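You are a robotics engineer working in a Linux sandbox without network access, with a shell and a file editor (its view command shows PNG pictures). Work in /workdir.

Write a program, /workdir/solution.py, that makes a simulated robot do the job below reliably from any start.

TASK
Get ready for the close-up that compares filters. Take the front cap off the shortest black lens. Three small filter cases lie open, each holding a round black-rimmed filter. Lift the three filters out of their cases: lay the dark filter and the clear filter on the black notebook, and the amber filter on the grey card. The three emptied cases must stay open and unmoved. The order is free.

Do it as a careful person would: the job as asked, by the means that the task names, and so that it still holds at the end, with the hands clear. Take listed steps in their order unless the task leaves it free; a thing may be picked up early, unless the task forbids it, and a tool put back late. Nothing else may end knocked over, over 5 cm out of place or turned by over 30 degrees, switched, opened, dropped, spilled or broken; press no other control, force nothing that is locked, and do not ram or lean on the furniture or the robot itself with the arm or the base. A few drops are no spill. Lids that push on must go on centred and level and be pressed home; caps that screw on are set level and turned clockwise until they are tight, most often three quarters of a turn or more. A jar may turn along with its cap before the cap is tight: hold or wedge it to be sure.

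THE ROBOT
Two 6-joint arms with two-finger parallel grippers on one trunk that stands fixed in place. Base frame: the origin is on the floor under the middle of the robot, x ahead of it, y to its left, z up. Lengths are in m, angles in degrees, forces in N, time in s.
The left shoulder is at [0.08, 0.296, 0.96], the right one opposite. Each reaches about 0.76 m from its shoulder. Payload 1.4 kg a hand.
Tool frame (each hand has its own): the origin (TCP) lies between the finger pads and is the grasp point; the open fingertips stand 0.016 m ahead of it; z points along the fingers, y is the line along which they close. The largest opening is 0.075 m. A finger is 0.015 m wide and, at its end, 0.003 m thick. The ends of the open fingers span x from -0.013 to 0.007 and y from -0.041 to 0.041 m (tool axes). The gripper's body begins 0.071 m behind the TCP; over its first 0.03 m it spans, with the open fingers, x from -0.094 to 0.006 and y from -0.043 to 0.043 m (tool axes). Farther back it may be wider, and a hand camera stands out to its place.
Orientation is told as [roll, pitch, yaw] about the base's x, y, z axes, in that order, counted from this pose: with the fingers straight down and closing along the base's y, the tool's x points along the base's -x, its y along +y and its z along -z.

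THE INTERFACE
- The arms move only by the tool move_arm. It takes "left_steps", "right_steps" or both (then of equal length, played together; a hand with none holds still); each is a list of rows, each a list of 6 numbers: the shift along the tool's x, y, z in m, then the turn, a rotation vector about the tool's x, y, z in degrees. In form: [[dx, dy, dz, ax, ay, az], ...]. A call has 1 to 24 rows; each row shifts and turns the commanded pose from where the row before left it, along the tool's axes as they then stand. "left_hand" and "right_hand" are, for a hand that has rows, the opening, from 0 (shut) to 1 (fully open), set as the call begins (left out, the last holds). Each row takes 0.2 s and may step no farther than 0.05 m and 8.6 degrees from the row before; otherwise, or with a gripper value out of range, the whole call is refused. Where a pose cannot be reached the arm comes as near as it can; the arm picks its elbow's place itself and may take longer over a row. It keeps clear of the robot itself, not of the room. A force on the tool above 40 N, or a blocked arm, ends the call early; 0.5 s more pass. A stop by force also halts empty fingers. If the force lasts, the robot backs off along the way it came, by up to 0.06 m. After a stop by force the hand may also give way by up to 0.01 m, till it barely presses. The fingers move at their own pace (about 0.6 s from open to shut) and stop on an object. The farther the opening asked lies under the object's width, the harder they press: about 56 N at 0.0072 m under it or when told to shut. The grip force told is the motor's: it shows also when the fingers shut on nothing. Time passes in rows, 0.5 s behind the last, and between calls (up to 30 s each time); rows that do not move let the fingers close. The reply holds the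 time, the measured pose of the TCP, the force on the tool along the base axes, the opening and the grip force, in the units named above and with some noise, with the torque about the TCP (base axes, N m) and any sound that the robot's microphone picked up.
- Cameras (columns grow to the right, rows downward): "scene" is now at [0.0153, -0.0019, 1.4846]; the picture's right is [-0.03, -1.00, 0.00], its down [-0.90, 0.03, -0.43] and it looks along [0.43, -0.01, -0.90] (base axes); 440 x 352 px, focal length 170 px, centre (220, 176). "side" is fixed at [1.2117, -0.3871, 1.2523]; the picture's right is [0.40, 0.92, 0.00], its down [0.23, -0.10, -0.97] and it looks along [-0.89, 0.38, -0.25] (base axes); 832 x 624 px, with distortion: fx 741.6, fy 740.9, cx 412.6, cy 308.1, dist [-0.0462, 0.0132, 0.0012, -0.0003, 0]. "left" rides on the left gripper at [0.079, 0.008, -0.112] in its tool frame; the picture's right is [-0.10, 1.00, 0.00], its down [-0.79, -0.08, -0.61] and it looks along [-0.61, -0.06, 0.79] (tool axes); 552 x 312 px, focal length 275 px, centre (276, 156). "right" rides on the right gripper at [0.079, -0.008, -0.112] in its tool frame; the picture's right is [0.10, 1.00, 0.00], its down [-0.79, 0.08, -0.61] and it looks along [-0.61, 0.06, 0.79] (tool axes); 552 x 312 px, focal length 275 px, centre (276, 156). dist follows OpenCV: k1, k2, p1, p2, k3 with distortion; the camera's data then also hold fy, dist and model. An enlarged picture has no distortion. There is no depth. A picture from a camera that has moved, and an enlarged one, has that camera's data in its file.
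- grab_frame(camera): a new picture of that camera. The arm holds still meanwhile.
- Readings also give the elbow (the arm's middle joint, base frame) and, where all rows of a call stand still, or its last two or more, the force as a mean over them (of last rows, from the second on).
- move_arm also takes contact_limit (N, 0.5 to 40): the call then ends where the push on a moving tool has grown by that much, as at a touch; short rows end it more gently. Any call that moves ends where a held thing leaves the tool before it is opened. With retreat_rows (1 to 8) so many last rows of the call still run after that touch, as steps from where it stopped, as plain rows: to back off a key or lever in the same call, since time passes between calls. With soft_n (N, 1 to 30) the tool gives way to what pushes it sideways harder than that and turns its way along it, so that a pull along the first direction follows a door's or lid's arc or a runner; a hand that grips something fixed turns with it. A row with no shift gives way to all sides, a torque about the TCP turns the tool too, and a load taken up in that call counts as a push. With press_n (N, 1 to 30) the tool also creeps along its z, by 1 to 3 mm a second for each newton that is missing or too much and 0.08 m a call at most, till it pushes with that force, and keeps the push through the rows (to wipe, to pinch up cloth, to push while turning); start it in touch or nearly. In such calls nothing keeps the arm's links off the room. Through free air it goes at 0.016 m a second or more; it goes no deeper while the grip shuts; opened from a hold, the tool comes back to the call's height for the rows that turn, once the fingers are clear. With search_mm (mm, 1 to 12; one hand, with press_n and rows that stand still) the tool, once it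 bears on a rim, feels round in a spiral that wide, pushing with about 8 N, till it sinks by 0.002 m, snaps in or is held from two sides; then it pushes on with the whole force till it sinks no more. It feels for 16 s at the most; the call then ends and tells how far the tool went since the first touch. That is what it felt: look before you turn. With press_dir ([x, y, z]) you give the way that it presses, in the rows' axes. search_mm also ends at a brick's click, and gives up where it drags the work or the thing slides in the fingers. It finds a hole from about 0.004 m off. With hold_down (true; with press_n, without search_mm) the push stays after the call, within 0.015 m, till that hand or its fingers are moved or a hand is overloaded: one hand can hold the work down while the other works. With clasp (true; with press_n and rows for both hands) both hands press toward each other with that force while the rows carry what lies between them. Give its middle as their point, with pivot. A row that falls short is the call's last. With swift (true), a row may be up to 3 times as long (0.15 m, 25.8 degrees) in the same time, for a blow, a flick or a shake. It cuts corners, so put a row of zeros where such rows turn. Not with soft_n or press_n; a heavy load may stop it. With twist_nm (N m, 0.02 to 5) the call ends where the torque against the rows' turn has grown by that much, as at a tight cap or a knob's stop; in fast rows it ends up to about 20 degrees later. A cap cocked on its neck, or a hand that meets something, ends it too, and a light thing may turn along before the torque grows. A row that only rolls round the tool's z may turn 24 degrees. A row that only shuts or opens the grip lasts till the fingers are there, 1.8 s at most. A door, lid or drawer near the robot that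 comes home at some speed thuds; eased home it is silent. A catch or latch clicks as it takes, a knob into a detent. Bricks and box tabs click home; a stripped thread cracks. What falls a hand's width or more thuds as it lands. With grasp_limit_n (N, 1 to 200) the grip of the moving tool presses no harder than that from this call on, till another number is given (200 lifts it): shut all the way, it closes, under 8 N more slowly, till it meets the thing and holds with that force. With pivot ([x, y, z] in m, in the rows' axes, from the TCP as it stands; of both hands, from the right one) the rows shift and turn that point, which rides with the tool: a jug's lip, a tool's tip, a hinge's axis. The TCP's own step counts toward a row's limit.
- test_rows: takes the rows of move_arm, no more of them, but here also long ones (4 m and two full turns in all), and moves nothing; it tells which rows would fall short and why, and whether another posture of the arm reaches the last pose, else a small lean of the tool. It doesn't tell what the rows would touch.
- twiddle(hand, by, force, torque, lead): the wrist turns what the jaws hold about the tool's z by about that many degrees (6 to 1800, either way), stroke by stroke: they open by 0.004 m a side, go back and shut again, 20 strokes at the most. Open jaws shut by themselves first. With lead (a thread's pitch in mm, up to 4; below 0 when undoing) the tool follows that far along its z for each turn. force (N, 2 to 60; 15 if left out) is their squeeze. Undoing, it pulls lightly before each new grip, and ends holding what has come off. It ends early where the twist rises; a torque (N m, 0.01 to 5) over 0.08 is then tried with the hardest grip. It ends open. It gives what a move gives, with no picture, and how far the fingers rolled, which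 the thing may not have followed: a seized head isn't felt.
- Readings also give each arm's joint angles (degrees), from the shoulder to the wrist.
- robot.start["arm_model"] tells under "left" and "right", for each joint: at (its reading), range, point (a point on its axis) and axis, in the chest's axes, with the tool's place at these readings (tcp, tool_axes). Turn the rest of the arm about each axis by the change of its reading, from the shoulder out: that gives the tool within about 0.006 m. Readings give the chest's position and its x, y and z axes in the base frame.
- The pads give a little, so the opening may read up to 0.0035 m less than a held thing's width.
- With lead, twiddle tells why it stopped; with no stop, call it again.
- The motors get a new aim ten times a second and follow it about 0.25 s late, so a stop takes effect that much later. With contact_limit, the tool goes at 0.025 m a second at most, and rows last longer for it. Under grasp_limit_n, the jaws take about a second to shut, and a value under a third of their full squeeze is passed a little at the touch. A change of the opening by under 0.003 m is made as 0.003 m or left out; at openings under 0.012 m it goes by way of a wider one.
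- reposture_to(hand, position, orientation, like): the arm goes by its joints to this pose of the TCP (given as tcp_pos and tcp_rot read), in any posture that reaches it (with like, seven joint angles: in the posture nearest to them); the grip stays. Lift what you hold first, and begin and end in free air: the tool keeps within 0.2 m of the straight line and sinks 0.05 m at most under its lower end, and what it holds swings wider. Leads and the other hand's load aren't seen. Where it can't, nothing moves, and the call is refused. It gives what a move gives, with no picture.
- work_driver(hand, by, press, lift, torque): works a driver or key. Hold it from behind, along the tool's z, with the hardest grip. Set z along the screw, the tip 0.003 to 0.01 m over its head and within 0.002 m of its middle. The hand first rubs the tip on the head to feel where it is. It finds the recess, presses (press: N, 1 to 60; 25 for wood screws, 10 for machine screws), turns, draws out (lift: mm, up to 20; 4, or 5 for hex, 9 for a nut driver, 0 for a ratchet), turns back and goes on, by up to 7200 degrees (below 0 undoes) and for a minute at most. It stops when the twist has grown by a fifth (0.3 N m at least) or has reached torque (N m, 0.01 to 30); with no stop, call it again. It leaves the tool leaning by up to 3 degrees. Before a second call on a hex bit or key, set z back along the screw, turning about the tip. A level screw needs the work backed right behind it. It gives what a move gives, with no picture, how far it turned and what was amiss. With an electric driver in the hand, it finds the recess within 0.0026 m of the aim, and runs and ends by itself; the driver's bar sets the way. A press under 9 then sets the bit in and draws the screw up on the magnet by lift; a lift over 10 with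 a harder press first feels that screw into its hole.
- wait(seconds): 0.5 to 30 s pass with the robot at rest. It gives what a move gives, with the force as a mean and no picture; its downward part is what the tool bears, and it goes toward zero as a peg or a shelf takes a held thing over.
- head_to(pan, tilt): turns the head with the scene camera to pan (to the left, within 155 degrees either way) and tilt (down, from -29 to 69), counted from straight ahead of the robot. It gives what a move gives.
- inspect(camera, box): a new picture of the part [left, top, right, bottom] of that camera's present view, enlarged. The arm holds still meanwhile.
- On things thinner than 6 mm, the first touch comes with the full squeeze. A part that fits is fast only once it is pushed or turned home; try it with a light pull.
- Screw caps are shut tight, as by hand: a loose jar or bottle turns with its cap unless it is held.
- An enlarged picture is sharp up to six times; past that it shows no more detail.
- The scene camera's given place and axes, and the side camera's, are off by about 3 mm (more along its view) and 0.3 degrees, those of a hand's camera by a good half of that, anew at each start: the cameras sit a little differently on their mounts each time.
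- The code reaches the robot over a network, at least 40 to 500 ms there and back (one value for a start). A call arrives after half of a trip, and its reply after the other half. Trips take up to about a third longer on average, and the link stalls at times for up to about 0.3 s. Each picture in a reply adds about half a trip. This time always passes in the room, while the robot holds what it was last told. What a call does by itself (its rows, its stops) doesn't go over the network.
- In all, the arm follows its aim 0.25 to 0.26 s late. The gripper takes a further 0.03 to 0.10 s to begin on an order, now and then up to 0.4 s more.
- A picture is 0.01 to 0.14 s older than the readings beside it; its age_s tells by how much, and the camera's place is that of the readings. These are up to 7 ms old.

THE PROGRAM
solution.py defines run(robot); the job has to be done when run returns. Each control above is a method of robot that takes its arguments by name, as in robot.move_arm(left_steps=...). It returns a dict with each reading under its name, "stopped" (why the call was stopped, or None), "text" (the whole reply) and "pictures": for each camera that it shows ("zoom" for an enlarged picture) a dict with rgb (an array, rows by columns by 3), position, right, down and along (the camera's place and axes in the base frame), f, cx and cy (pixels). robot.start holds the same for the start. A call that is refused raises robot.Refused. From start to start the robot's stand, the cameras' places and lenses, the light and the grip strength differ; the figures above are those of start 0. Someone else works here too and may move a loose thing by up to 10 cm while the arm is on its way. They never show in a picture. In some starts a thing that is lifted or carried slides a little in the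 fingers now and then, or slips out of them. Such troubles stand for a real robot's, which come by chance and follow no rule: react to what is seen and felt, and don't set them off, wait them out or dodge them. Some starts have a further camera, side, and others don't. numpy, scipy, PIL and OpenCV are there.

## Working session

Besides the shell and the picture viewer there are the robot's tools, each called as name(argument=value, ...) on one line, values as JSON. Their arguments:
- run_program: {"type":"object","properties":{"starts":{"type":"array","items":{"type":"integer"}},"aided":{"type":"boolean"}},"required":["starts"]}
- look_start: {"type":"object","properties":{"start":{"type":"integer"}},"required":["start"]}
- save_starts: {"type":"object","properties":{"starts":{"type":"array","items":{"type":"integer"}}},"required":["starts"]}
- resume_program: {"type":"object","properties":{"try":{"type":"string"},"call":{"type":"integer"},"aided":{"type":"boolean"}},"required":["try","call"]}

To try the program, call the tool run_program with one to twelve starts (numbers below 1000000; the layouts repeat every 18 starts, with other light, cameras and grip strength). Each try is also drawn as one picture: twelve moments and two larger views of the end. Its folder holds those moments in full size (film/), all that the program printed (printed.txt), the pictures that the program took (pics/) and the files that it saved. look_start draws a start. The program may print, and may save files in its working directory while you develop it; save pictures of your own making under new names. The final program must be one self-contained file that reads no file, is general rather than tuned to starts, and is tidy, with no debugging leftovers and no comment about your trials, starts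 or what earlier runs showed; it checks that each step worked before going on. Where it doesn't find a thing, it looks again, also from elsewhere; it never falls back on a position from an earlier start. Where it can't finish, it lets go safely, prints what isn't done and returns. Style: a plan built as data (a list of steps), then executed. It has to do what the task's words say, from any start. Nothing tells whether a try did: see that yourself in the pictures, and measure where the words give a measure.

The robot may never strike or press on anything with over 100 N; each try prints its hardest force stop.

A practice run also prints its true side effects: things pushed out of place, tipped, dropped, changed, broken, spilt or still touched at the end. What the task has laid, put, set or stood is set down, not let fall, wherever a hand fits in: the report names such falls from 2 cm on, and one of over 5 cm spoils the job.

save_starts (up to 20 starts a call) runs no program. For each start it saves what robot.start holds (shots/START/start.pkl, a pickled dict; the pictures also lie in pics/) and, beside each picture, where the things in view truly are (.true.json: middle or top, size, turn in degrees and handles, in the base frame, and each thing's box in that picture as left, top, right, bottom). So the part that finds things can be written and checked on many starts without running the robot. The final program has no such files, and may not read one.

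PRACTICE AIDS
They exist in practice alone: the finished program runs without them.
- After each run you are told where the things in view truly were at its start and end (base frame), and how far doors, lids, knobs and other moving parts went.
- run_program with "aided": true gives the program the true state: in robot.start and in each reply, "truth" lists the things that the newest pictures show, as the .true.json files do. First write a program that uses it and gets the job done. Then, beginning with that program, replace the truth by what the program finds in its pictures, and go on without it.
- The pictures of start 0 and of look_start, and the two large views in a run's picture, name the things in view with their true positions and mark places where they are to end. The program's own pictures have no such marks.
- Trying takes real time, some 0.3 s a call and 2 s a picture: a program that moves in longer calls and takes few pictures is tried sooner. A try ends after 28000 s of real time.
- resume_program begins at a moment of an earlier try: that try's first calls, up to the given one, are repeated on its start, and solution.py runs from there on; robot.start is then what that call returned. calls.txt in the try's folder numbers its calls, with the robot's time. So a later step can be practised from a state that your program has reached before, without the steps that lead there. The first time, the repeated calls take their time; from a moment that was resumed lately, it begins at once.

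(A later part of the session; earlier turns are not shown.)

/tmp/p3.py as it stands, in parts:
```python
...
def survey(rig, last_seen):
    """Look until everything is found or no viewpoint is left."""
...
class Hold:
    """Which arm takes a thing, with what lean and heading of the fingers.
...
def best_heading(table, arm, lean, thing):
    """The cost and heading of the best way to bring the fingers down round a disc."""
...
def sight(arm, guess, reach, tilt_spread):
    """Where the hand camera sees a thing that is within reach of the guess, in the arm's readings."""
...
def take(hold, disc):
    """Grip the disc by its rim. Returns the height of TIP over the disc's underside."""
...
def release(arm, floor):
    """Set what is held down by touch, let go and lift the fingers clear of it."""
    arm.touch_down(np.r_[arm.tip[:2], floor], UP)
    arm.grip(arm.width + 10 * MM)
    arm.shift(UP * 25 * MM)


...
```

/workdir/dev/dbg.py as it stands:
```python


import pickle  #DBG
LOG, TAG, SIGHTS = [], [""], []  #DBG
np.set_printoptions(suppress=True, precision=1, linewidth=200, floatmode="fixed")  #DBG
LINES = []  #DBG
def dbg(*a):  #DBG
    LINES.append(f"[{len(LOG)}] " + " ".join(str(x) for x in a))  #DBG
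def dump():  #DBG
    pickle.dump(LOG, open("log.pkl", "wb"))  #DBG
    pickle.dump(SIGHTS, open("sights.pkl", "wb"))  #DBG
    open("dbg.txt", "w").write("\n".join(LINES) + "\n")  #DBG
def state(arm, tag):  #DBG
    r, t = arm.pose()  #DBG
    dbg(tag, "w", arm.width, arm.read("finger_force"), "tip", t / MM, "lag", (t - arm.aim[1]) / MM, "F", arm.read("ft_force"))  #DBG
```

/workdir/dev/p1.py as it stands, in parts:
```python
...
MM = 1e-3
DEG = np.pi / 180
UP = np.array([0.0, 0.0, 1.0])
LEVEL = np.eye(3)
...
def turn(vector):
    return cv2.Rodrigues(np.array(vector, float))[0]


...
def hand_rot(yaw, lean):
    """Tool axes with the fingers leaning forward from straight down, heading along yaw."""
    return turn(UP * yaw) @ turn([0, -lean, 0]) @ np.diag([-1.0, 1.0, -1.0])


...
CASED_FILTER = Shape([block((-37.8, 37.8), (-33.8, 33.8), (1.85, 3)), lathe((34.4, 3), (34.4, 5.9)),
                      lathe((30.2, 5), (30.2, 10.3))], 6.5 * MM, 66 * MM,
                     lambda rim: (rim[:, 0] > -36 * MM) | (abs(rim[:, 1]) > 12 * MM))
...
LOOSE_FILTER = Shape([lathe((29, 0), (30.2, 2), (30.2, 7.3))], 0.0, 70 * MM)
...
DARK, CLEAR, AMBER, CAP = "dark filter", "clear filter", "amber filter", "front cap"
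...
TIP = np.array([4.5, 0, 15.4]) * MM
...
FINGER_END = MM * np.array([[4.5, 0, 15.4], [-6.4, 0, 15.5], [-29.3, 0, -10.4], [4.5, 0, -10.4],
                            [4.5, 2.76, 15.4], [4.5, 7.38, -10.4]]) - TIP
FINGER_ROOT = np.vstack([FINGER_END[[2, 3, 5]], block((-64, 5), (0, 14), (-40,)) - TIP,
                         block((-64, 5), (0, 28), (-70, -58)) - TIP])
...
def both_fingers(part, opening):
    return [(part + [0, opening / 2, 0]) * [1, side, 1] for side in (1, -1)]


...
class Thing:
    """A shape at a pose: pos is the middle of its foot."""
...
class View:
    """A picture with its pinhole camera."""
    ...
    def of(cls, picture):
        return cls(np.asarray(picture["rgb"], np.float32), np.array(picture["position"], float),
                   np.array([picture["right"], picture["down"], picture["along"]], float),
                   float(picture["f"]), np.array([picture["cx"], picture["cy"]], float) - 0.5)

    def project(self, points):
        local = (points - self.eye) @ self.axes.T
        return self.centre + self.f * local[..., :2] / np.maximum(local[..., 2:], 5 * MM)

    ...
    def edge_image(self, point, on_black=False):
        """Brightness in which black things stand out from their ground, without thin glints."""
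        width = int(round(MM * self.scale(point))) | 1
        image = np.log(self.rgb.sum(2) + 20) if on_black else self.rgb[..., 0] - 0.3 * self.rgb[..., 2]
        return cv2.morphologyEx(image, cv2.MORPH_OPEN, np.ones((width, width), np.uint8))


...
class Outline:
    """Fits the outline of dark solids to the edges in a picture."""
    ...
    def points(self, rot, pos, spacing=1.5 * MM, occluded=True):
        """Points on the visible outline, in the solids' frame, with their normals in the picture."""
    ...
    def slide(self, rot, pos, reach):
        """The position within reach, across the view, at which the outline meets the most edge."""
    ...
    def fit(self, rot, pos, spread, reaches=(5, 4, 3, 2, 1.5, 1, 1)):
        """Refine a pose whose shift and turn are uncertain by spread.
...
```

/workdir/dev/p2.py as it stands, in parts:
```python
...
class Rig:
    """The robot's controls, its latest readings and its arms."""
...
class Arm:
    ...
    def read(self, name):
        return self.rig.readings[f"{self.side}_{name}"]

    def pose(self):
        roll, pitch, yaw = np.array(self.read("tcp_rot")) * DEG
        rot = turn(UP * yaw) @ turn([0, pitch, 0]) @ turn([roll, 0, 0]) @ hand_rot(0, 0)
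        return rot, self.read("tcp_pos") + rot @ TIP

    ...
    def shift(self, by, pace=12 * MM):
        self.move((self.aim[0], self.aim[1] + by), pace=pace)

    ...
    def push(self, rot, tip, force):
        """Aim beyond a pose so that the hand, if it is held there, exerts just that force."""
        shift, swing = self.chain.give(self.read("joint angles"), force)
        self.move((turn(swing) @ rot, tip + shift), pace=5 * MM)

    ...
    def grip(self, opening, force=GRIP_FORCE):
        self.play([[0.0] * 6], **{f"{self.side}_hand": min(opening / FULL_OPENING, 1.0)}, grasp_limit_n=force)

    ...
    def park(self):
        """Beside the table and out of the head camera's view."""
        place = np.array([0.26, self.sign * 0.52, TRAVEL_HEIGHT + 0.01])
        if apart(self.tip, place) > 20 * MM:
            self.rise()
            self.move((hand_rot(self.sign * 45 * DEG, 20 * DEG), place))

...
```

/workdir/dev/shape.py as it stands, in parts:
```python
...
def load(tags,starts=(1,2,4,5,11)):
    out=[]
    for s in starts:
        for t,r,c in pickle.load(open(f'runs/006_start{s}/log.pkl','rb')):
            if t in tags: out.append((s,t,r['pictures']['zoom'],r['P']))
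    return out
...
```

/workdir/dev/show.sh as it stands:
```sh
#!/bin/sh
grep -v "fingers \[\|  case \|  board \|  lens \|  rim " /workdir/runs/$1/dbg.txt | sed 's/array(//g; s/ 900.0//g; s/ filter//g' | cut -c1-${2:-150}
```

run_program(starts=[0])

```text
start 0: the program ran to its end; ended at 157 s after 168 calls; force stops 0; side effects: none; picture: runs/018_start0/film.png
truly, at the start (base frame, m): standard prime lens middle [0.48, -0.12, 0.936], turned -90.0 degrees; 58mm neutral density filter middle [0.511, 0.36, 0.907], turned 115.0 degrees; notebook middle [0.49, 0.1, 0.906], turned -90.0 degrees; 58mm UV filter middle [0.51, 0.26, 0.907], turned 55.0 degrees; 58mm warming filter middle [0.51, -0.22, 0.907], turned 115.0 degrees; plastic grey card middle [0.49, -0.34, 0.901], turned -90.0 degrees; 58mm UV filter case middle [0.51, 0.26, 0.904], turned 90.0 degrees; 58mm warming filter case middle [0.51, -0.22, 0.904], turned 90.0 degrees; standard prime rear cap middle [0.48, -0.12, 0.907], turned -90.0 degrees; standard lens focus ring middle [0.48, -0.12, 0.949], turned to 0.0 degrees (shut 0.0, open 110.0); standard prime front cap middle [0.48, -0.12, 0.965], turned -90.0 degrees; 58mm neutral density filter case middle [0.51, 0.36, 0.904], turned 90.0 degrees; 58mm UV filter case lid middle [0.589, 0.26, 0.905], turned to 175.0 degrees (shut 0.0, open 175.0); 58mm warming filter case lid middle [0.589, -0.22, 0.905], turned to 175.0 degrees (shut 0.0, open 175.0); 58mm neutral density filter case lid middle [0.589, 0.36, 0.905], turned to 175.0 degrees (shut 0.0, open 175.0)
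truly, at the end (base frame, m): standard prime lens middle [0.48, -0.12, 0.936], turned -90.0 degrees; 58mm neutral density filter middle [0.511, 0.36, 0.907], turned 115.0 degrees; notebook middle [0.49, 0.1, 0.906], turned -90.0 degrees; 58mm UV filter middle [0.51, 0.26, 0.907], turned 55.0 degrees; 58mm warming filter middle [0.511, -0.219, 0.907], turned 114.0 degrees; plastic grey card middle [0.49, -0.34, 0.901], turned -90.0 degrees; standard prime focus switch middle [0.485, -0.158, 0.931], slid to 0.0 (shut 0.0, open 0.004); 58mm warming filter case middle [0.512, -0.219, 0.904], turned 90.0 degrees; standard prime front cap middle [0.48, -0.12, 0.965], turned -90.0 degrees; standard lens focus ring middle [0.48, -0.12, 0.949], turned to 0.0 degrees (shut 0.0, open 110.0); 58mm warming filter case lid middle [0.591, -0.219, 0.905], turned to 175.0 degrees (shut 0.0, open 175.0); standard prime rear cap middle [0.48, -0.12, 0.907], turned -90.0 degrees; 58mm neutral density filter case middle [0.51, 0.36, 0.904], turned 90.0 degrees; 77mm polarizing filter case lid middle [0.811, -0.155, 0.923], turned to -0.0 degrees (shut 0.0, open 175.0); 77mm polarizer ring middle [0.811, -0.155, 0.92], turned to -0.0 degrees (shut 0.0, open 360.0); 77mm polarizing filter middle [0.812, -0.155, 0.916], turned -56.0 degrees
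truly, parts that move: standard lens focus ring turns from 0 (shut) to 110 (open) degrees: 0 at the start, 0 to 0 on the way, 0 at the end; 58mm UV filter case lid turns from 0 (shut) to 175 (open) degrees: 175 at the start, 175 to 175 on the way, 175 at the end; 58mm warming filter case lid turns from 0 (shut) to 175 (open) degrees: 175 at the start, 175 to 175 on the way, 175 at the end; 58mm neutral density filter case lid turns from 0 (shut) to 175 (open) degrees: 175 at the start, 175 to 175 on the way, 175 at the end; 77mm polarizing filter case lid turns from 0 (shut) to 175 (open) degrees: -0 at the start, -0 to -0 on the way, -0 at the end; 77mm polarizer ring turns from 0 (shut) to 360 (open) degrees: -0 at the start, -0 to -0 on the way, -0 at the end; standard prime focus switch slides from 0 (shut) to 4 (open) mm: 0 at the start, 0 to 0 on the way, 0 at the end
28 24 22 56.8 pressed 911.3 [-2.8  0.9 12.4  0.0] relaxed 912.3 [-2.5  0.5 12.8 -0.0] case [ 514.7 -217.0  899.6]
48 24 22 62.9 pressed 907.9 [-4.8  0.5  8.8 -0.0] relaxed 908.7 [-4.7  0.8  8.9 -0.1] case [ 514.9 -217.2  899.9]
67 24 22 65.8 pressed 908.0 [-2.6  0.4  8.9  0.1] relaxed 909.1 [-2.9  0.3  9.3  0.1] case [ 515.0 -217.2  899.8]
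85 24 22 73.9 pressed 908.6 [-3.3  0.3  9.4 -0.0] relaxed 909.1 [-3.4  0.0  9.5 -0.0] case [ 514.8 -216.8  899.6]
106 28 45 56.0 pressed 912.5 [-4.0 -0.9 13.3  0.3] relaxed 912.9 [-4.0 -0.9 13.1  0.2] case [ 515.0 -214.3  900.0]
124 28 45 62.9 pressed 908.4 [-5.7  0.8  8.9  0.3] relaxed 908.9 [-5.0  0.5  9.2  0.3] case [ 515.4 -214.4  899.8]
144 28 45 65.8 pressed 908.1 [-5.8  0.6  9.0 -0.1] relaxed 908.9 [-5.9  0.3  9.5 -0.3] case [ 515.7 -213.4  899.5]
165 28 45 73.9 pressed 905.4 [-8.9  1.5  6.6  0.1] relaxed 905.9 [-8.5  1.9  6.7  0.1] case [ 517.4 -213.8  899.4]
```

```bash
cd /workdir; cat dev/off.py; python - <<'E'
import sys; sys.argv=['x']
exec(open('/workdir/dev/off.py').read())
L=pickle.load(open('runs/018_start0/log.pkl','rb'))
idx=[i for i,l in enumerate(L) if l[0]=='inspect' and l[1]['camera']=='side']
print(idx, L[idx[0]][1])
ims=[]
for i in (idx[2],idx[10]):
    a=L[i][2]['pictures']['zoom']['rgb'][...,::-1]; print(a.shape); ims.append((255*(a/255.)**.6).astype(np.uint8))
cv2.imwrite('/tmp/m.png',np.vstack(ims))
E
```

```text
import pickle,time,sys
exec(open('/workdir/solution.py').read())
def tiles(d):
    L=pickle.load(open(d+'/log.pkl','rb')); out=[];cur=[]
    for c,a,r,t in L:
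        if c=='inspect' and a['camera']=='scene': cur.append(View.of(r['pictures']['zoom']))
        elif cur: out.append(cur); cur=[]
    if cur: out.append(cur)
    return out
class Rb: start=pickle.load(open('/workdir/shots/0/start.pkl','rb'))
[24, 27, 44, 47, 63, 66, 81, 84, 102, 105, 120, 123, 140, 143, 161, 164] {'camera': 'side', 'box': [234, 416, 361, 493]}
(627, 832, 3)
(627, 832, 3)
```

View /tmp/m.png

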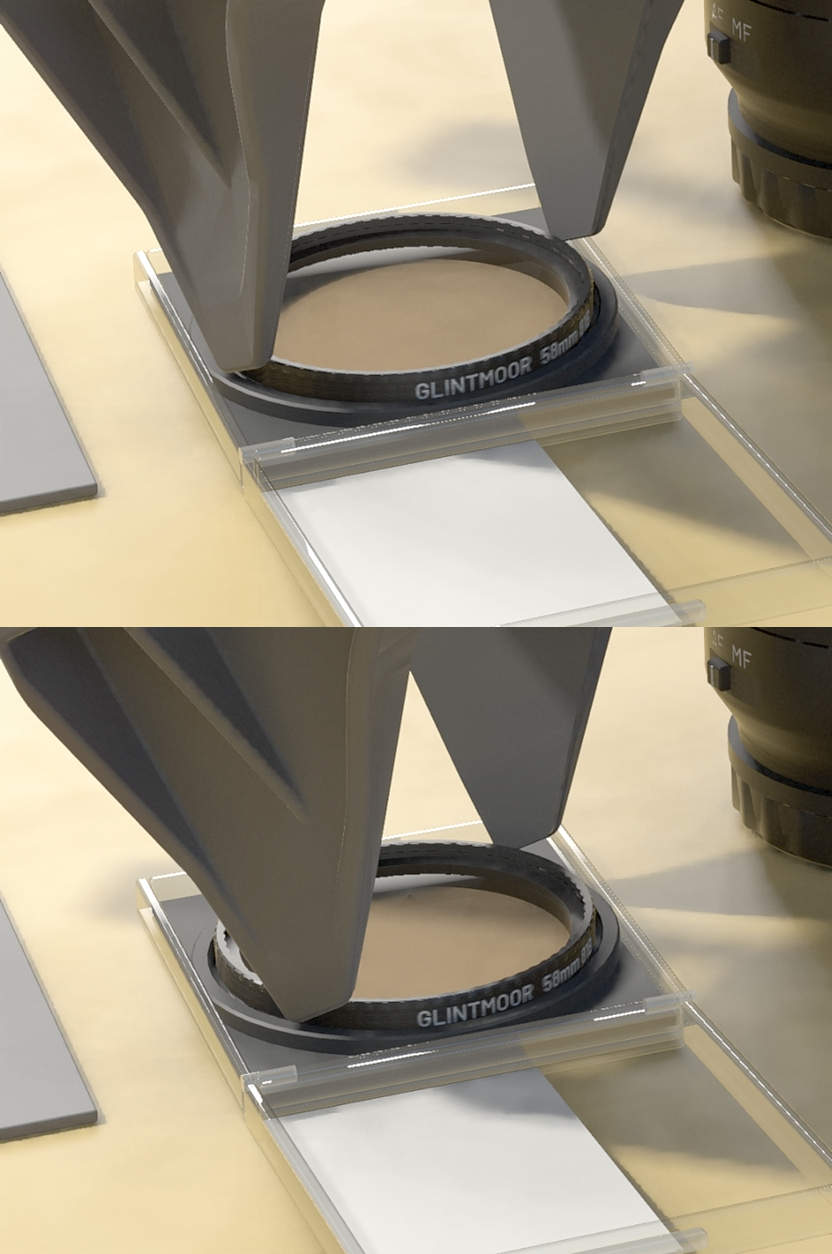

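```bash
cd /workdir; cat > /tmp/tri.py <<'E'
import sys; sys.argv=['x']
exec(open('/workdir/dev/off.py').read())
L=pickle.load(open('runs/018_start0/log.pkl','rb')); S=pickle.load(open('runs/018_start0/sights.pkl','rb'))
idx=[i for i,l in enumerate(L) if l[0]=='inspect' and l[1]['camera']=='side']
ims=[]
for i in idx[::2]:
    v=View.of(L[i][2]['pictures']['zoom'])
    k,eye,pts,nrm,ob,pos,rot,sup=[s for s in S if s[0]==i][0]
    r=[l[2] for l in L[:i] if 'right_tcp_pos' in l[2]][-1]
    roll,pitch,yaw=np.array(r['right_tcp_rot'])*DEG
    R=turn(UP*yaw)@turn([0,pitch,0])@turn([roll,0,0])@hand_rot(0,0); tip=r['right_tcp_pos']+R@TIP; w=r['right_gripper_width']
    rel_R, rel_t = rot.T@R, (tip-pos)@rot
    ray=(tip-eye)@rot; ray/=np.linalg.norm(ray)
    P=np.array([.51,-.22,.9])
    hid=[s@rel_R.T+rel_t+P for s in both_fingers(FINGER_END,w)+both_fingers(FINGER_ROOT,w)]
    o=Outline(v,v.edge_image(P),CASED_FILTER.solids,hid,CASED_FILTER.usable)
    cr,cp,cs=o.fit(LEVEL,o.slide(LEVEL,P,8*MM),[3*MM]*3+[.1*DEG]*2+[1*DEG],(3,2,1.5,1,1))
    # near finger outline against light ground
    f=Outline(v,v.edge_image(P),both_fingers(FINGER_END,w),usable=lambda rim: rim[:,2]>-22*MM)
    fr,fp,fs=f.fit(cr@rel_R,f.slide(cr@rel_R,cp+cr@rel_t,6*MM),[3*MM]*3+[1*DEG]*3,(2,1.5,1,1))
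    d=(fp-(cp+cr@rel_t))
    # along hand ray
    A=np.array([v.axes[0]@ray,v.axes[1]@ray]); b=v.axes[:2]@d
    s=A@b/(A@A)
    print(i,round(cs,2),round(fs,2),'img shift',b/MM,'ray in img',A*10,'s',round(s/MM,1),'tip',(rel_t+s*ray)/MM,'was',rel_t/MM)
    im=np.ascontiguousarray((255*(v.rgb/255)**.6).astype(np.uint8)[...,::-1])
    for p in v.project(o.points(cr,cp)[0]@cr.T+cp): cv2.circle(im,tuple(int(round(x)) for x in p),1,(0,0,255),-1)
    for (rr,pp),col in (((cr@rel_R,cp+cr@rel_t),(0,255,0)),((fr,fp),(255,0,0))):
        for sol in both_fingers(FINGER_END,w):
            cv2.polylines(im,[cv2.convexHull(v.project(sol@rr.T+pp).round().astype(np.int32))],True,col,1)
    ims.append(im[100:460,100:700])
cv2.imwrite('/tmp/m.png',np.vstack([np.hstack([ims[0],ims[2]]),np.hstack([ims[5],ims[7]])]))
E
python /tmp/tri.py
```

```text
24 0.5 0.61 img shift [0.8 0.8] ray in img [6.1 7.1] s 1.2 tip [-2.1  0.2 11.7] was [-2.9 -0.2 12.4]
44 0.46 0.36 img shift [2.2 5.3] ray in img [6.1 7.1] s 5.8 tip [-0.5  0.8  5.3] was [-4.7 -1.3  8.8]
63 0.43 0.38 img shift [2.5 5.9] ray in img [6.2 7.0] s 6.5 tip [2.2 1.7 5.0] was [-2.6 -0.6  8.9]
81 0.42 0.46 img shift [2.6 6.3] ray in img [6.2 7.0] s 6.9 tip [1.9 1.5 5.3] was [-3.1 -1.0  9.4]
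102 0.52 0.56 img shift [2.8 1.1] ray in img [8.1 5.8] s 3.0 tip [-0.5 -1.6 11.7] was [-2.2 -3.5 13.3]
120 0.46 0.44 img shift [3.6 2.5] ray in img [8.1 5.8] s 4.4 tip [-2.2 -0.6  6.6] was [-4.6 -3.4  8.9]
140 0.5 0.37 img shift [3.6 3.2] ray in img [8.1 5.8] s 4.8 tip [-1.9 -0.7  6.5] was [-4.5 -3.7  9.0]
161 0.48 0.35 img shift [3.5 7.1] ray in img [8.1 5.8] s 7.1 tip [-3.5 -0.6  2.8] was [-7.4 -5.2  6.6]
```

View /tmp/m.png

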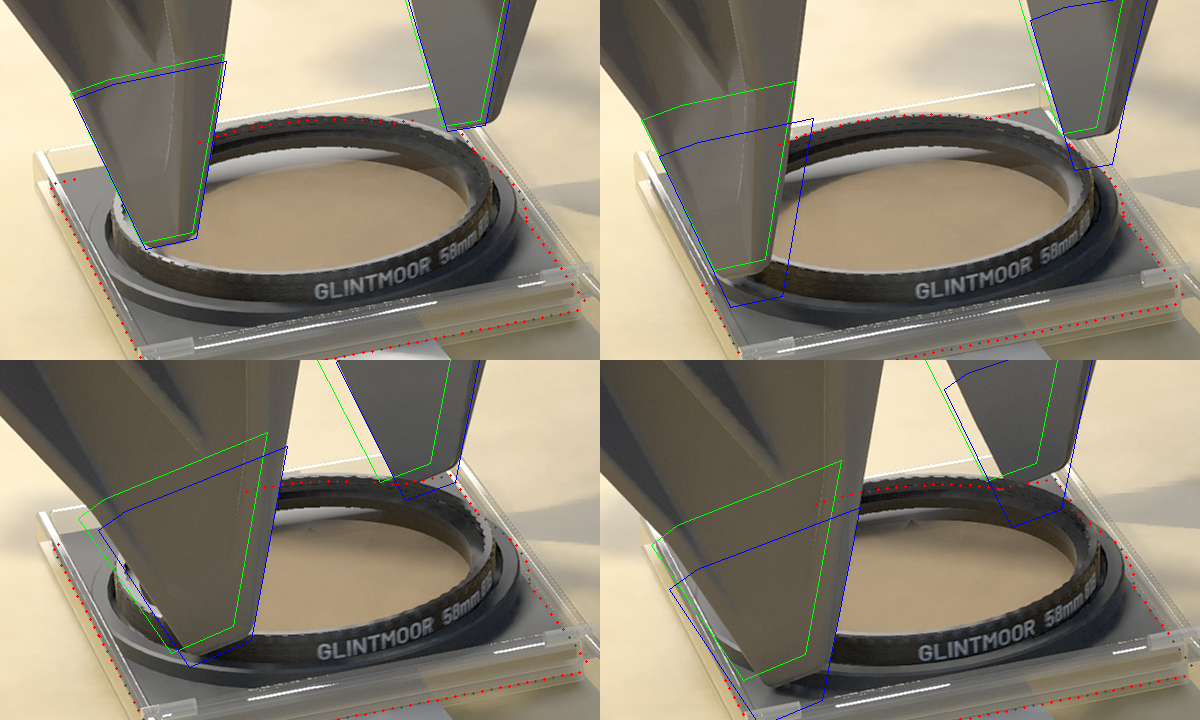

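```bash
cd /workdir; python - <<'E'
import cv2,numpy as np
ims=[cv2.imread(f'runs/015_start5/pics/{n}_zoom.png') for n in (232,237,241,243,245)]
print(ims[0].shape)
out=[]
for a in ims:
    b=(255*(a/255.)**.5).astype(np.uint8)
    out.append(np.hstack([cv2.resize(b[10:70,170:230],None,fx=3.5,fy=3.5,interpolation=cv2.INTER_CUBIC),cv2.resize(b[0:60,325:385],None,fx=3.5,fy=3.5,interpolation=cv2.INTER_CUBIC),cv2.resize(b[35:95,240:300],None,fx=3.5,fy=3.5,interpolation=cv2.INTER_CUBIC)]))
cv2.imwrite('/tmp/m.png',np.hstack([np.vstack([o[:,k*210:(k+1)*210] for k in range(3)]) for o in out]))
E
```

```text
(312, 552, 3)
```

View /tmp/m.png

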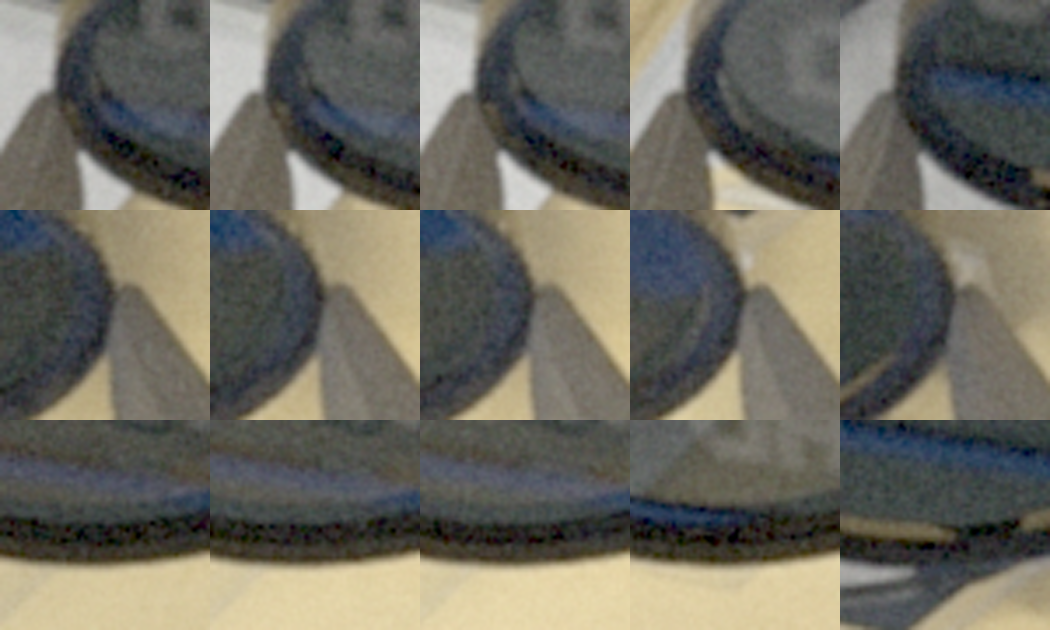

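```bash
cd /workdir; cat > dev/x4.py <<'E'

def run(robot):
    rig = Rig(robot)
    try:
        for arm in rig.arms: arm.park()
        table = survey(rig, {})
        for name, arm, deep in ((AMBER, rig.arms[1], False), (DARK, rig.arms[0], True)):
            disc = table.discs[name]
            lean = 28 * DEG
            hold = Hold(arm, lean, best_heading(table, arm, lean, disc)[1], arm.tilt, arm.offset)
            try:
                h = take(hold, disc)
                print(name, "width", arm.width, arm.read("finger_force"), "grip height", round(h / MM, 1), rig.readings["time_s"])
                if deep:
                    arm.shift(UP * 16 * MM); arm.shift(np.array([-0.082, 0, 0]), pace=18 * MM)
                    here = arm.tip - hold.offset; here[2] = 0.9
                    release(arm, 0.9 + hold.offset[2] + h)
                    hold = Hold(arm, lean, hold.heading, arm.tilt, arm.offset)
                    h = take(hold, Thing(LOOSE_FILTER, here))
                    print(name, "deep width", arm.width, arm.read("finger_force"), "grip height", round(h / MM, 1), rig.readings["time_s"])
                rot, tip = arm.pose(); _, _, _, _, _, pos, srot, _ = SIGHTS[-1]
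                local = (pos + (0 if deep else 3 * MM) * UP - tip) @ rot, rot.T @ srot
                arm.shift(UP * 22 * MM)
                out = []
                for k in range(16):
                    arm.shift(np.array([0, 0.08 * (1 if k % 2 else -1), 0]), pace=18 * MM)
                    rot, tip = arm.pose()
                    frame = turn(UP * hold.heading)
                    try:
                        seen = sight(arm, Thing(LOOSE_FILTER, tip + rot @ local[0], rot @ local[1]), 4 * MM, 3 * DEG)
                        d = (seen.pos - tip) @ frame / MM
                        print(f"{arm.width / MM:.1f}/{d[0] * .53 + d[2] * .85:.1f}", end=" ")
                    except Trouble:
                        print(f"{arm.width / MM:.1f}/?", end=" ")
                print()
                release(arm, disc.pos[2] + hold.offset[2] + h)
            except Trouble as t:
                print("  trouble", t, rig.readings["time_s"])
                try: arm.grip(0.07)
                except Trouble: pass
            try: arm.park()
            except Trouble: pass
    finally:
        dump()
E
cat dev/p1.py dev/dbg.py dev/p2.py /tmp/p3.py dev/x4.py > solution.py
```

```text
(no output)
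```

run_program(starts=[5,6,1,7])

```text
start 5: the program ran to its end; ended at 202 s after 172 calls; force stops 0; side effects: none; picture: runs/019_start5/film.png
truly, at the start (base frame, m): standard prime lens middle [0.53, -0.12, 0.936], turned -90.0 degrees; 58mm neutral density filter middle [0.561, 0.36, 0.907], turned 115.0 degrees; notebook middle [0.54, 0.1, 0.906], turned -90.0 degrees; 58mm UV filter middle [0.56, 0.26, 0.907], turned 55.0 degrees; 58mm warming filter middle [0.56, -0.22, 0.907], turned 115.0 degrees; plastic grey card middle [0.54, -0.34, 0.901], turned -90.0 degrees; 58mm UV filter case middle [0.56, 0.26, 0.904], turned 90.0 degrees; 58mm neutral density filter case middle [0.56, 0.36, 0.904], turned 90.0 degrees; 58mm warming filter case middle [0.56, -0.22, 0.904], turned 90.0 degrees; standard prime rear cap middle [0.53, -0.12, 0.907], turned -90.0 degrees; standard lens focus ring middle [0.53, -0.12, 0.949], turned to 0.0 degrees (shut 0.0, open 110.0); standard prime front cap middle [0.53, -0.12, 0.965], turned -90.0 degrees; 58mm UV filter case lid middle [0.639, 0.26, 0.905], turned to 175.0 degrees (shut 0.0, open 175.0); 58mm neutral density filter case lid middle [0.639, 0.36, 0.905], turned to 175.0 degrees (shut 0.0, open 175.0); 58mm warming filter case lid middle [0.639, -0.22, 0.905], turned to 175.0 degrees (shut 0.0, open 175.0)
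truly, at the end (base frame, m): standard prime lens middle [0.53, -0.12, 0.936], turned -90.0 degrees; 58mm neutral density filter middle [0.472, 0.36, 0.903], turned 108.0 degrees; notebook middle [0.54, 0.1, 0.906], turned -90.0 degrees; 58mm UV filter middle [0.56, 0.26, 0.907], turned 55.0 degrees; 58mm warming filter middle [0.559, -0.22, 0.909], turned 114.0 degrees; plastic grey card middle [0.54, -0.34, 0.901], turned -90.0 degrees; 58mm neutral density filter case middle [0.561, 0.36, 0.904], turned 90.0 degrees; 58mm UV filter case middle [0.56, 0.26, 0.904], turned 90.0 degrees; 58mm neutral density filter case lid middle [0.64, 0.36, 0.905], turned to 175.0 degrees (shut 0.0, open 175.0); 58mm warming filter case middle [0.561, -0.217, 0.904], turned 89.0 degrees
truly, parts that move: standard lens focus ring turns from 0 (shut) to 110 (open) degrees: 0 at the start, 0 to 0 on the way, 0 at the end; 58mm UV filter case lid turns from 0 (shut) to 175 (open) degrees: 175 at the start, 175 to 175 on the way, 175 at the end; 58mm neutral density filter case lid turns from 0 (shut) to 175 (open) degrees: 175 at the start, 175 to 175 on the way, 175 at the end; 58mm warming filter case lid turns from 0 (shut) to 175 (open) degrees: 175 at the start, 175 to 175 on the way, 175 at the end; 77mm polarizing filter case lid turns from 0 (shut) to 175 (open) degrees: -0 at the start, -0 to -0 on the way, -0 at the end; 77mm polarizer ring turns from 0 (shut) to 360 (open) degrees: -0 at the start, -0 to -0 on the way, -0 at the end; standard prime focus switch slides from 0 (shut) to 4 (open) mm: 0 at the start, 0 to 0 on the way, 0 at the end; 58mm polarizer ring turns from 0 (shut) to 360 (open) degrees: 0 at the start, 0 to 0 on the way, 0 at the end
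amber filter width 0.0592 16.1 grip height 6.6 35.2
59.2/-4.2 59.2/-3.9 59.2/-4.2 59.2/-3.9 59.2/-4.0 59.2/-3.9 59.2/-4.1 59.2/-3.9 59.2/-4.2 59.2/-4.0 59.2/-3.9 59.2/-4.2 59.2/-4.1 59.2/-4.2 59.2/-4.1 59.2/-4.1 
dark filter width 0.0591 15.6 grip height 6.8 116.9
dark filter deep width 0.0593 16.3 grip height 3.6 148.8
59.3/-1.4 59.3/-1.6 59.3/-1.8 59.3/-1.5 59.3/-1.9 59.0/-1.6 59.0/-1.4 59.0/-1.3 59.0/-1.2 59.0/-1.5 59.0/-1.1 59.0/-1.9 59.0/-1.1 59.0/-1.5 59.0/-1.1 59.0/-1.6

start 6: the program ran to its end; ended at 220 s after 166 calls; force stops 0; side effects: none; picture: runs/019_start6/film.png
truly, at the start (base frame, m): standard prime lens middle [0.48, -0.12, 0.936], turned -90.0 degrees; 58mm neutral density filter middle [0.511, 0.36, 0.907], turned 115.0 degrees; notebook middle [0.49, 0.1, 0.906], turned -90.0 degrees; 58mm UV filter middle [0.51, 0.26, 0.907], turned 55.0 degrees; 58mm warming filter middle [0.51, -0.22, 0.907], turned 115.0 degrees; plastic grey card middle [0.49, -0.34, 0.901], turned -90.0 degrees; 58mm UV filter case middle [0.51, 0.26, 0.904], turned 90.0 degrees; 58mm warming filter case middle [0.51, -0.22, 0.904], turned 90.0 degrees; 58mm neutral density filter case middle [0.51, 0.36, 0.904], turned 90.0 degrees; standard prime rear cap middle [0.48, -0.12, 0.907], turned -90.0 degrees; standard lens focus ring middle [0.48, -0.12, 0.949], turned to 0.0 degrees (shut 0.0, open 110.0); standard prime front cap middle [0.48, -0.12, 0.965], turned -90.0 degrees; 58mm UV filter case lid middle [0.589, 0.26, 0.905], turned to 175.0 degrees (shut 0.0, open 175.0); 58mm warming filter case lid middle [0.589, -0.22, 0.905], turned to 175.0 degrees (shut 0.0, open 175.0); 58mm neutral density filter case lid middle [0.589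, 0.36, 0.905], turned to 175.0 degrees (shut 0.0, open 175.0)
truly, at the end (base frame, m): standard prime lens middle [0.48, -0.12, 0.936], turned -90.0 degrees; 58mm neutral density filter middle [0.421, 0.36, 0.903], turned 115.0 degrees; notebook middle [0.49, 0.1, 0.906], turned -90.0 degrees; 58mm UV filter middle [0.51, 0.26, 0.907], turned 55.0 degrees; 58mm warming filter middle [0.504, -0.221, 0.909], turned 115.0 degrees; plastic grey card middle [0.49, -0.34, 0.901], turned -90.0 degrees; 58mm neutral density filter case middle [0.51, 0.361, 0.904], turned 91.0 degrees; 58mm UV filter case middle [0.51, 0.26, 0.904], turned 90.0 degrees; 58mm neutral density filter case lid middle [0.589, 0.362, 0.905], turned to 175.0 degrees (shut 0.0, open 175.0); 58mm warming filter case middle [0.509, -0.219, 0.904], turned 90.0 degrees; 58mm UV filter case lid middle [0.589, 0.26, 0.905], turned to 175.0 degrees (shut 0.0, open 175.0)
truly, parts that move: standard lens focus ring turns from 0 (shut) to 110 (open) degrees: 0 at the start, 0 to 0 on the way, 0 at the end; 58mm UV filter case lid turns from 0 (shut) to 175 (open) degrees: 175 at the start, 175 to 175 on the way, 175 at the end; 58mm warming filter case lid turns from 0 (shut) to 175 (open) degrees: 175 at the start, 175 to 175 on the way, 175 at the end; 58mm neutral density filter case lid turns from 0 (shut) to 175 (open) degrees: 175 at the start, 175 to 175 on the way, 175 at the end; 77mm polarizing filter case lid turns from 0 (shut) to 175 (open) degrees: -0 at the start, -0 to -0 on the way, -0 at the end; 77mm polarizer ring turns from 0 (shut) to 360 (open) degrees: -0 at the start, -0 to -0 on the way, -0 at the end; standard prime focus switch slides from 0 (shut) to 4 (open) mm: 0 at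 the start, 0 to 0 on the way, 0 at the end; 58mm polarizer ring turns from 0 (shut) to 360 (open) degrees: 0 at the start, 0 to 0 on the way, 0 at the end
amber filter width 0.0591 16.9 grip height 6.3 38.5
59.1/-4.2 59.1/-4.4 59.1/-4.3 59.1/-4.4 59.1/-4.0 59.1/-4.0 59.1/-4.4 59.1/-4.4 59.1/-4.2 59.1/-4.3 59.1/-4.4 59.1/-4.5 59.1/-4.6 59.1/-4.2 59.1/-4.5 59.1/-4.4 
dark filter width 0.0591 17.3 grip height 6.6 122.2
dark filter deep width 0.0591 18.6 grip height 2.9 158.3
59.1/-0.9 59.1/-0.9 59.1/-1.2 59.1/-1.0 59.1/-0.6 59.1/-0.9 59.1/-1.1 59.1/-1.0 59.1/-0.9 59.1/-1.0 59.1/-1.1 59.1/-0.6 59.1/-1.3 59.1/-1.0 59.1/-0.8 59.1/-1.5

start 1: the program ran to its end; ended at 186 s after 165 calls; force stops 0; side effects: none; picture: runs/019_start1/film.png
truly, at the start (base frame, m): standard prime lens middle [0.48, -0.17, 0.936], turned -90.0 degrees; 58mm neutral density filter middle [0.511, 0.31, 0.907], turned 115.0 degrees; notebook middle [0.49, 0.05, 0.906], turned -90.0 degrees; 58mm UV filter middle [0.51, 0.21, 0.907], turned 55.0 degrees; 58mm warming filter middle [0.51, -0.27, 0.907], turned 115.0 degrees; plastic grey card middle [0.49, -0.39, 0.901], turned -90.0 degrees; standard prime rear cap middle [0.48, -0.17, 0.907], turned -90.0 degrees; standard lens focus ring middle [0.48, -0.17, 0.949], turned to 0.0 degrees (shut 0.0, open 110.0); standard prime front cap middle [0.48, -0.17, 0.965], turned -90.0 degrees; 58mm warming filter case middle [0.51, -0.27, 0.904], turned 90.0 degrees; 58mm UV filter case middle [0.51, 0.21, 0.904], turned 90.0 degrees; 58mm neutral density filter case middle [0.51, 0.31, 0.904], turned 90.0 degrees; 58mm warming filter case lid middle [0.589, -0.27, 0.905], turned to 175.0 degrees (shut 0.0, open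 175.0); 58mm UV filter case lid middle [0.589, 0.21, 0.905], turned to 175.0 degrees (shut 0.0, open 175.0); 58mm neutral density filter case lid middle [0.589, 0.31, 0.905], turned to 175.0 degrees (shut 0.0, open 175.0)
truly, at the end (base frame, m): standard prime lens middle [0.48, -0.17, 0.936], turned -90.0 degrees; 58mm neutral density filter middle [0.415, 0.311, 0.903], turned 115.0 degrees; notebook middle [0.49, 0.05, 0.906], turned -90.0 degrees; 58mm UV filter middle [0.51, 0.21, 0.907], turned 55.0 degrees; 58mm warming filter middle [0.507, -0.271, 0.908], turned 115.0 degrees; plastic grey card middle [0.49, -0.39, 0.901], turned -90.0 degrees; 58mm neutral density filter case middle [0.51, 0.311, 0.904], turned 89.0 degrees; 58mm warming filter case middle [0.509, -0.27, 0.904], turned 90.0 degrees; 58mm neutral density filter case lid middle [0.589, 0.309, 0.905], turned to 175.0 degrees (shut 0.0, open 175.0); 58mm UV filter case middle [0.51, 0.21, 0.904], turned 90.0 degrees; standard prime front cap middle [0.48, -0.17, 0.965], turned -90.0 degrees; standard lens focus ring middle [0.48, -0.17, 0.949], turned to 0.0 degrees (shut 0.0, open 110.0); standard prime rear cap middle [0.48, -0.17, 0.907], turned -90.0 degrees; 58mm warming filter case lid middle [0.588, -0.27, 0.905], turned to 175.0 degrees (shut 0.0, open 175.0)
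truly, parts that move: standard lens focus ring turns from 0 (shut) to 110 (open) degrees: 0 at the start, 0 to 0 on the way, 0 at the end; 58mm warming filter case lid turns from 0 (shut) to 175 (open) degrees: 175 at the start, 175 to 175 on the way, 175 at the end; 58mm UV filter case lid turns from 0 (shut) to 175 (open) degrees: 175 at the start, 175 to 175 on the way, 175 at the end; 58mm neutral density filter case lid turns from 0 (shut) to 175 (open) degrees: 175 at the start, 175 to 175 on the way, 175 at the end; 77mm polarizing filter case lid turns from 0 (shut) to 175 (open) degrees: -0 at the start, -0 to -0 on the way, -0 at the end; 77mm polarizer ring turns from 0 (shut) to 360 (open) degrees: -0 at the start, -0 to -0 on the way, -0 at the end; standard prime focus switch slides from 0 (shut) to 4 (open) mm: 0 at the start, 0 to 0 on the way, 0 at the end; 58mm polarizing filter case lid turns from 0 (shut) to 175 (open) degrees: -0 at the start, -0 to -0 on the way, -0 at the end
amber filter width 0.0586 16.2 grip height 5.9 32.9
58.6/-2.9 58.6/-3.2 58.6/-3.2 58.6/-3.2 58.6/-2.9 58.6/-3.5 58.6/-3.0 58.6/-3.5 58.6/-3.2 58.6/-2.8 58.6/-3.2 58.6/-3.2 58.6/-3.1 58.6/-3.4 58.6/-3.1 58.6/-3.4 
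dark filter width 0.0589 16.8 grip height 7.2 102.9
dark filter deep width 0.0589 16.1 grip height 3.2 133.0
58.9/-2.6 58.9/-2.3 58.9/-2.3 58.9/-2.4 58.9/-2.1 58.9/-2.7 58.9/-2.6 58.9/-2.7 58.9/-2.2 58.9/-2.7 58.9/-2.3 58.9/-2.3 58.9/-2.4 58.9/-2.6 58.9/-2.6 58.9/-2.4

start 7: the program ran to its end; ended at 181 s after 125 calls; force stops 0; side effects: none; picture: runs/019_start7/film.png
truly, at the start (base frame, m): standard prime lens middle [0.48, -0.17, 0.936], turned -90.0 degrees; 58mm neutral density filter middle [0.511, 0.31, 0.907], turned 115.0 degrees; notebook middle [0.49, 0.05, 0.906], turned -90.0 degrees; 58mm UV filter middle [0.51, 0.21, 0.907], turned 55.0 degrees; 58mm warming filter middle [0.51, -0.27, 0.907], turned 115.0 degrees; plastic grey card middle [0.49, -0.39, 0.901], turned -90.0 degrees; standard prime rear cap middle [0.48, -0.17, 0.907], turned -90.0 degrees; standard lens focus ring middle [0.48, -0.17, 0.949], turned to 0.0 degrees (shut 0.0, open 110.0); 58mm warming filter case middle [0.51, -0.27, 0.904], turned 90.0 degrees; standard prime front cap middle [0.48, -0.17, 0.965], turned -90.0 degrees; 58mm UV filter case middle [0.51, 0.21, 0.904], turned 90.0 degrees; 58mm neutral density filter case middle [0.51, 0.31, 0.904], turned 90.0 degrees; 58mm warming filter case lid middle [0.589, -0.27, 0.905], turned to 175.0 degrees (shut 0.0, open 175.0); 58mm UV filter case lid middle [0.589, 0.21, 0.905], turned to 175.0 degrees (shut 0.0, open 175.0); 58mm neutral density filter case lid middle [0.589, 0.31, 0.905], turned to 175.0 degrees (shut 0.0, open 175.0)
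truly, at the end (base frame, m): standard prime lens middle [0.48, -0.17, 0.936], turned -90.0 degrees; 58mm neutral density filter middle [0.413, 0.309, 0.903], turned 126.0 degrees; notebook middle [0.49, 0.05, 0.906], turned -90.0 degrees; 58mm UV filter middle [0.51, 0.21, 0.907], turned 55.0 degrees; 58mm warming filter middle [0.51, -0.305, 0.91], turned 113.0 degrees; plastic grey card middle [0.49, -0.39, 0.901], turned -90.0 degrees; 58mm neutral density filter case middle [0.509, 0.31, 0.904], turned 90.0 degrees; 58mm warming filter case middle [0.511, -0.269, 0.904], turned 91.0 degrees; 58mm neutral density filter case lid middle [0.588, 0.31, 0.905], turned to 175.0 degrees (shut 0.0, open 175.0); standard prime front cap middle [0.48, -0.17, 0.965], turned -90.0 degrees; standard lens focus ring middle [0.48, -0.17, 0.949], turned to 0.0 degrees (shut 0.0, open 110.0); 58mm UV filter case middle [0.51, 0.21, 0.904], turned 90.0 degrees; standard prime rear cap middle [0.48, -0.17, 0.907], turned -90.0 degrees; 58mm warming filter case lid middle [0.59, -0.268, 0.905], turned to 175.0 degrees (shut 0.0, open 175.0)
truly, parts that move: standard lens focus ring turns from 0 (shut) to 110 (open) degrees: 0 at the start, 0 to 0 on the way, 0 at the end; 58mm warming filter case lid turns from 0 (shut) to 175 (open) degrees: 175 at the start, 175 to 175 on the way, 175 at the end; 58mm UV filter case lid turns from 0 (shut) to 175 (open) degrees: 175 at the start, 175 to 175 on the way, 175 at the end; 58mm neutral density filter case lid turns from 0 (shut) to 175 (open) degrees: 175 at the start, 175 to 175 on the way, 175 at the end; 77mm polarizing filter case lid turns from 0 (shut) to 175 (open) degrees: -0 at the start, -0 to -0 on the way, -0 at the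 end; 77mm polarizer ring turns from 0 (shut) to 360 (open) degrees: -0 at the start, -0 to -0 on the way, -0 at the end; standard prime focus switch slides from 0 (shut) to 4 (open) mm: 0 at the start, 0 to 0 on the way, 0 at the end; 58mm polarizer ring turns from 0 (shut) to 360 (open) degrees: 0 at the start, 0 to 0 on the way, 0 at the end
amber filter width 0.0587 17.2 grip height 6.5 44.0
  trouble the right arm stopped: stopped in row 6 (right hand): the held thing left the tool; the commanded pose is now the measured one 48.6
dark filter width 0.0587 17.4 grip height 6.2 78.0
dark filter deep width 0.0587 18.4 grip height 2.2 115.2
58.7/0.2 58.7/-0.0 58.7/0.2 58.7/-0.3 58.7/-0.2 58.7/-0.2 58.7/-0.0 58.7/-0.6 58.7/-0.4 58.7/-0.1 58.7/0.2 58.7/-0.1 58.7/-0.1 58.7/-0.3 58.7/0.2 58.7/0.1
```

```bash
cd /workdir; dev/show.sh 019_start7 130 | sed -n 2,22p; cat > dev/x6.py <<'E'

def run(robot):
    for side in ("left", "right"):
        robot.start["pictures"][side] = robot.grab_frame(camera=side)["pictures"][side]
    rig = Rig(robot)
    arm = min(rig.arms, key=lambda a: a.tip[2])
    try:
        if PRESS: arm.push(*arm.pose(), -UP * PRESS)
        z = arm.tip[2]
        arm.grip(0, FORCE)
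        print("z", z, arm.tip[2], arm.width, arm.read("finger_force"))
        arm.shift(UP * (22 + 2 * PRESS) * MM)
        for k in range(16):
            arm.shift(np.array([0, 0.08 * (1 if k % 2 else -1), 0]), pace=18 * MM)
            print(k, arm.width, arm.read("finger_force"), end=" | ")
    except Trouble as t:
        print(t)
E
mk(){ (cat dev/p1.py dev/dbg.py dev/p2.py dev/x6.py; echo "FORCE, PRESS = $1, $2") > solution.py; }; mk 6 0
```

```text
[12]   sight [ 514.6 -267.6  906.2] [-1.7 -2.2  1.5] 0.72
[14]   sight [ 516.6 -266.2  902.2] [ 0.5 -2.0  1.7] 0.86
[14]  hover [-2.3 -0.7 16.3 -2.3]
[16]   sight [ 516.3 -268.6  902.3] [ 0.6 -2.2  1.3] 0.94
[16]  hover [ 3.5  2.8 -1.3 -0.1]
[18]   sight [ 516.4 -267.4  902.3] [ 0.6 -2.2  1.5] 0.9
[18]  hover [-1.5 -0.7  0.5  0.4]
[19]    down 7.0 w 0.067 0.0 tip [ 511.5 -269.8  917.2] lag [-0.2 -0.6  5.1] F [-3.3, 0.8, 0.9]
[20]    down 5.6 w 0.067 0.1 tip [ 512.3 -270.5  915.8] lag [ 0.5 -1.4  6.7] F [-0.6, -0.7, 1.6]
[21]    down 2.1 w 0.067 0.1 tip [ 511.6 -270.7  912.2] lag [ 0.2 -1.5  6.1] F [0.6, -0.4, 1.7]
[22]    down 0.5 w 0.067 0.0 tip [ 512.5 -270.2  910.7] lag [ 0.6 -1.1  7.6] F [-0.2, 0.2, 1.9]
[23]    down 0.2 w 0.067 0.0 tip [ 512.4 -270.2  910.4] lag [ 3.8 -0.6 10.5] F [-0.7, 0.0, 3.2]
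[24]    down -0.2 w 0.067 0.0 tip [ 512.5 -270.5  910.0] lag [ 5.8 -0.7 13.1] F [-2.7, 0.2, 3.1]
[25]  rest [-3.2 -0.5  0.8  0.2]
[26]   sight [ 516.1 -267.8  902.8] [ 0.5 -2.3  1.3] 0.87
[27]  shut w 0.0587 17.2 tip [ 513.5 -270.8  911.7] lag [ 1.0 -0.3  1.7] F [-2.0, 0.8, -0.6]
[35]   sight [515.8 309.0 898.4] [-1.9 -0.4  0.6] 0.85
[37]   sight [515.1 312.1 898.9] [-1.7 -0.4  0.8] 0.95
[37]  hover [-0.5 -4.8  9.0 -0.3]
[39]   sight [514.8 312.3 899.0] [-1.7 -0.4  0.8] 0.94
[39]  hover [ 0.4 -0.6  1.0 -0.2]
```

```bash
cd /workdir; cat > dev/mk6.sh <<'E'
cd /workdir; (cat dev/p1.py dev/dbg.py dev/p2.py dev/x6.py; echo "FORCE, PRESS = $1, $2") > solution.py
E
sh dev/mk6.sh 20 0
```

```text
(no output)
```

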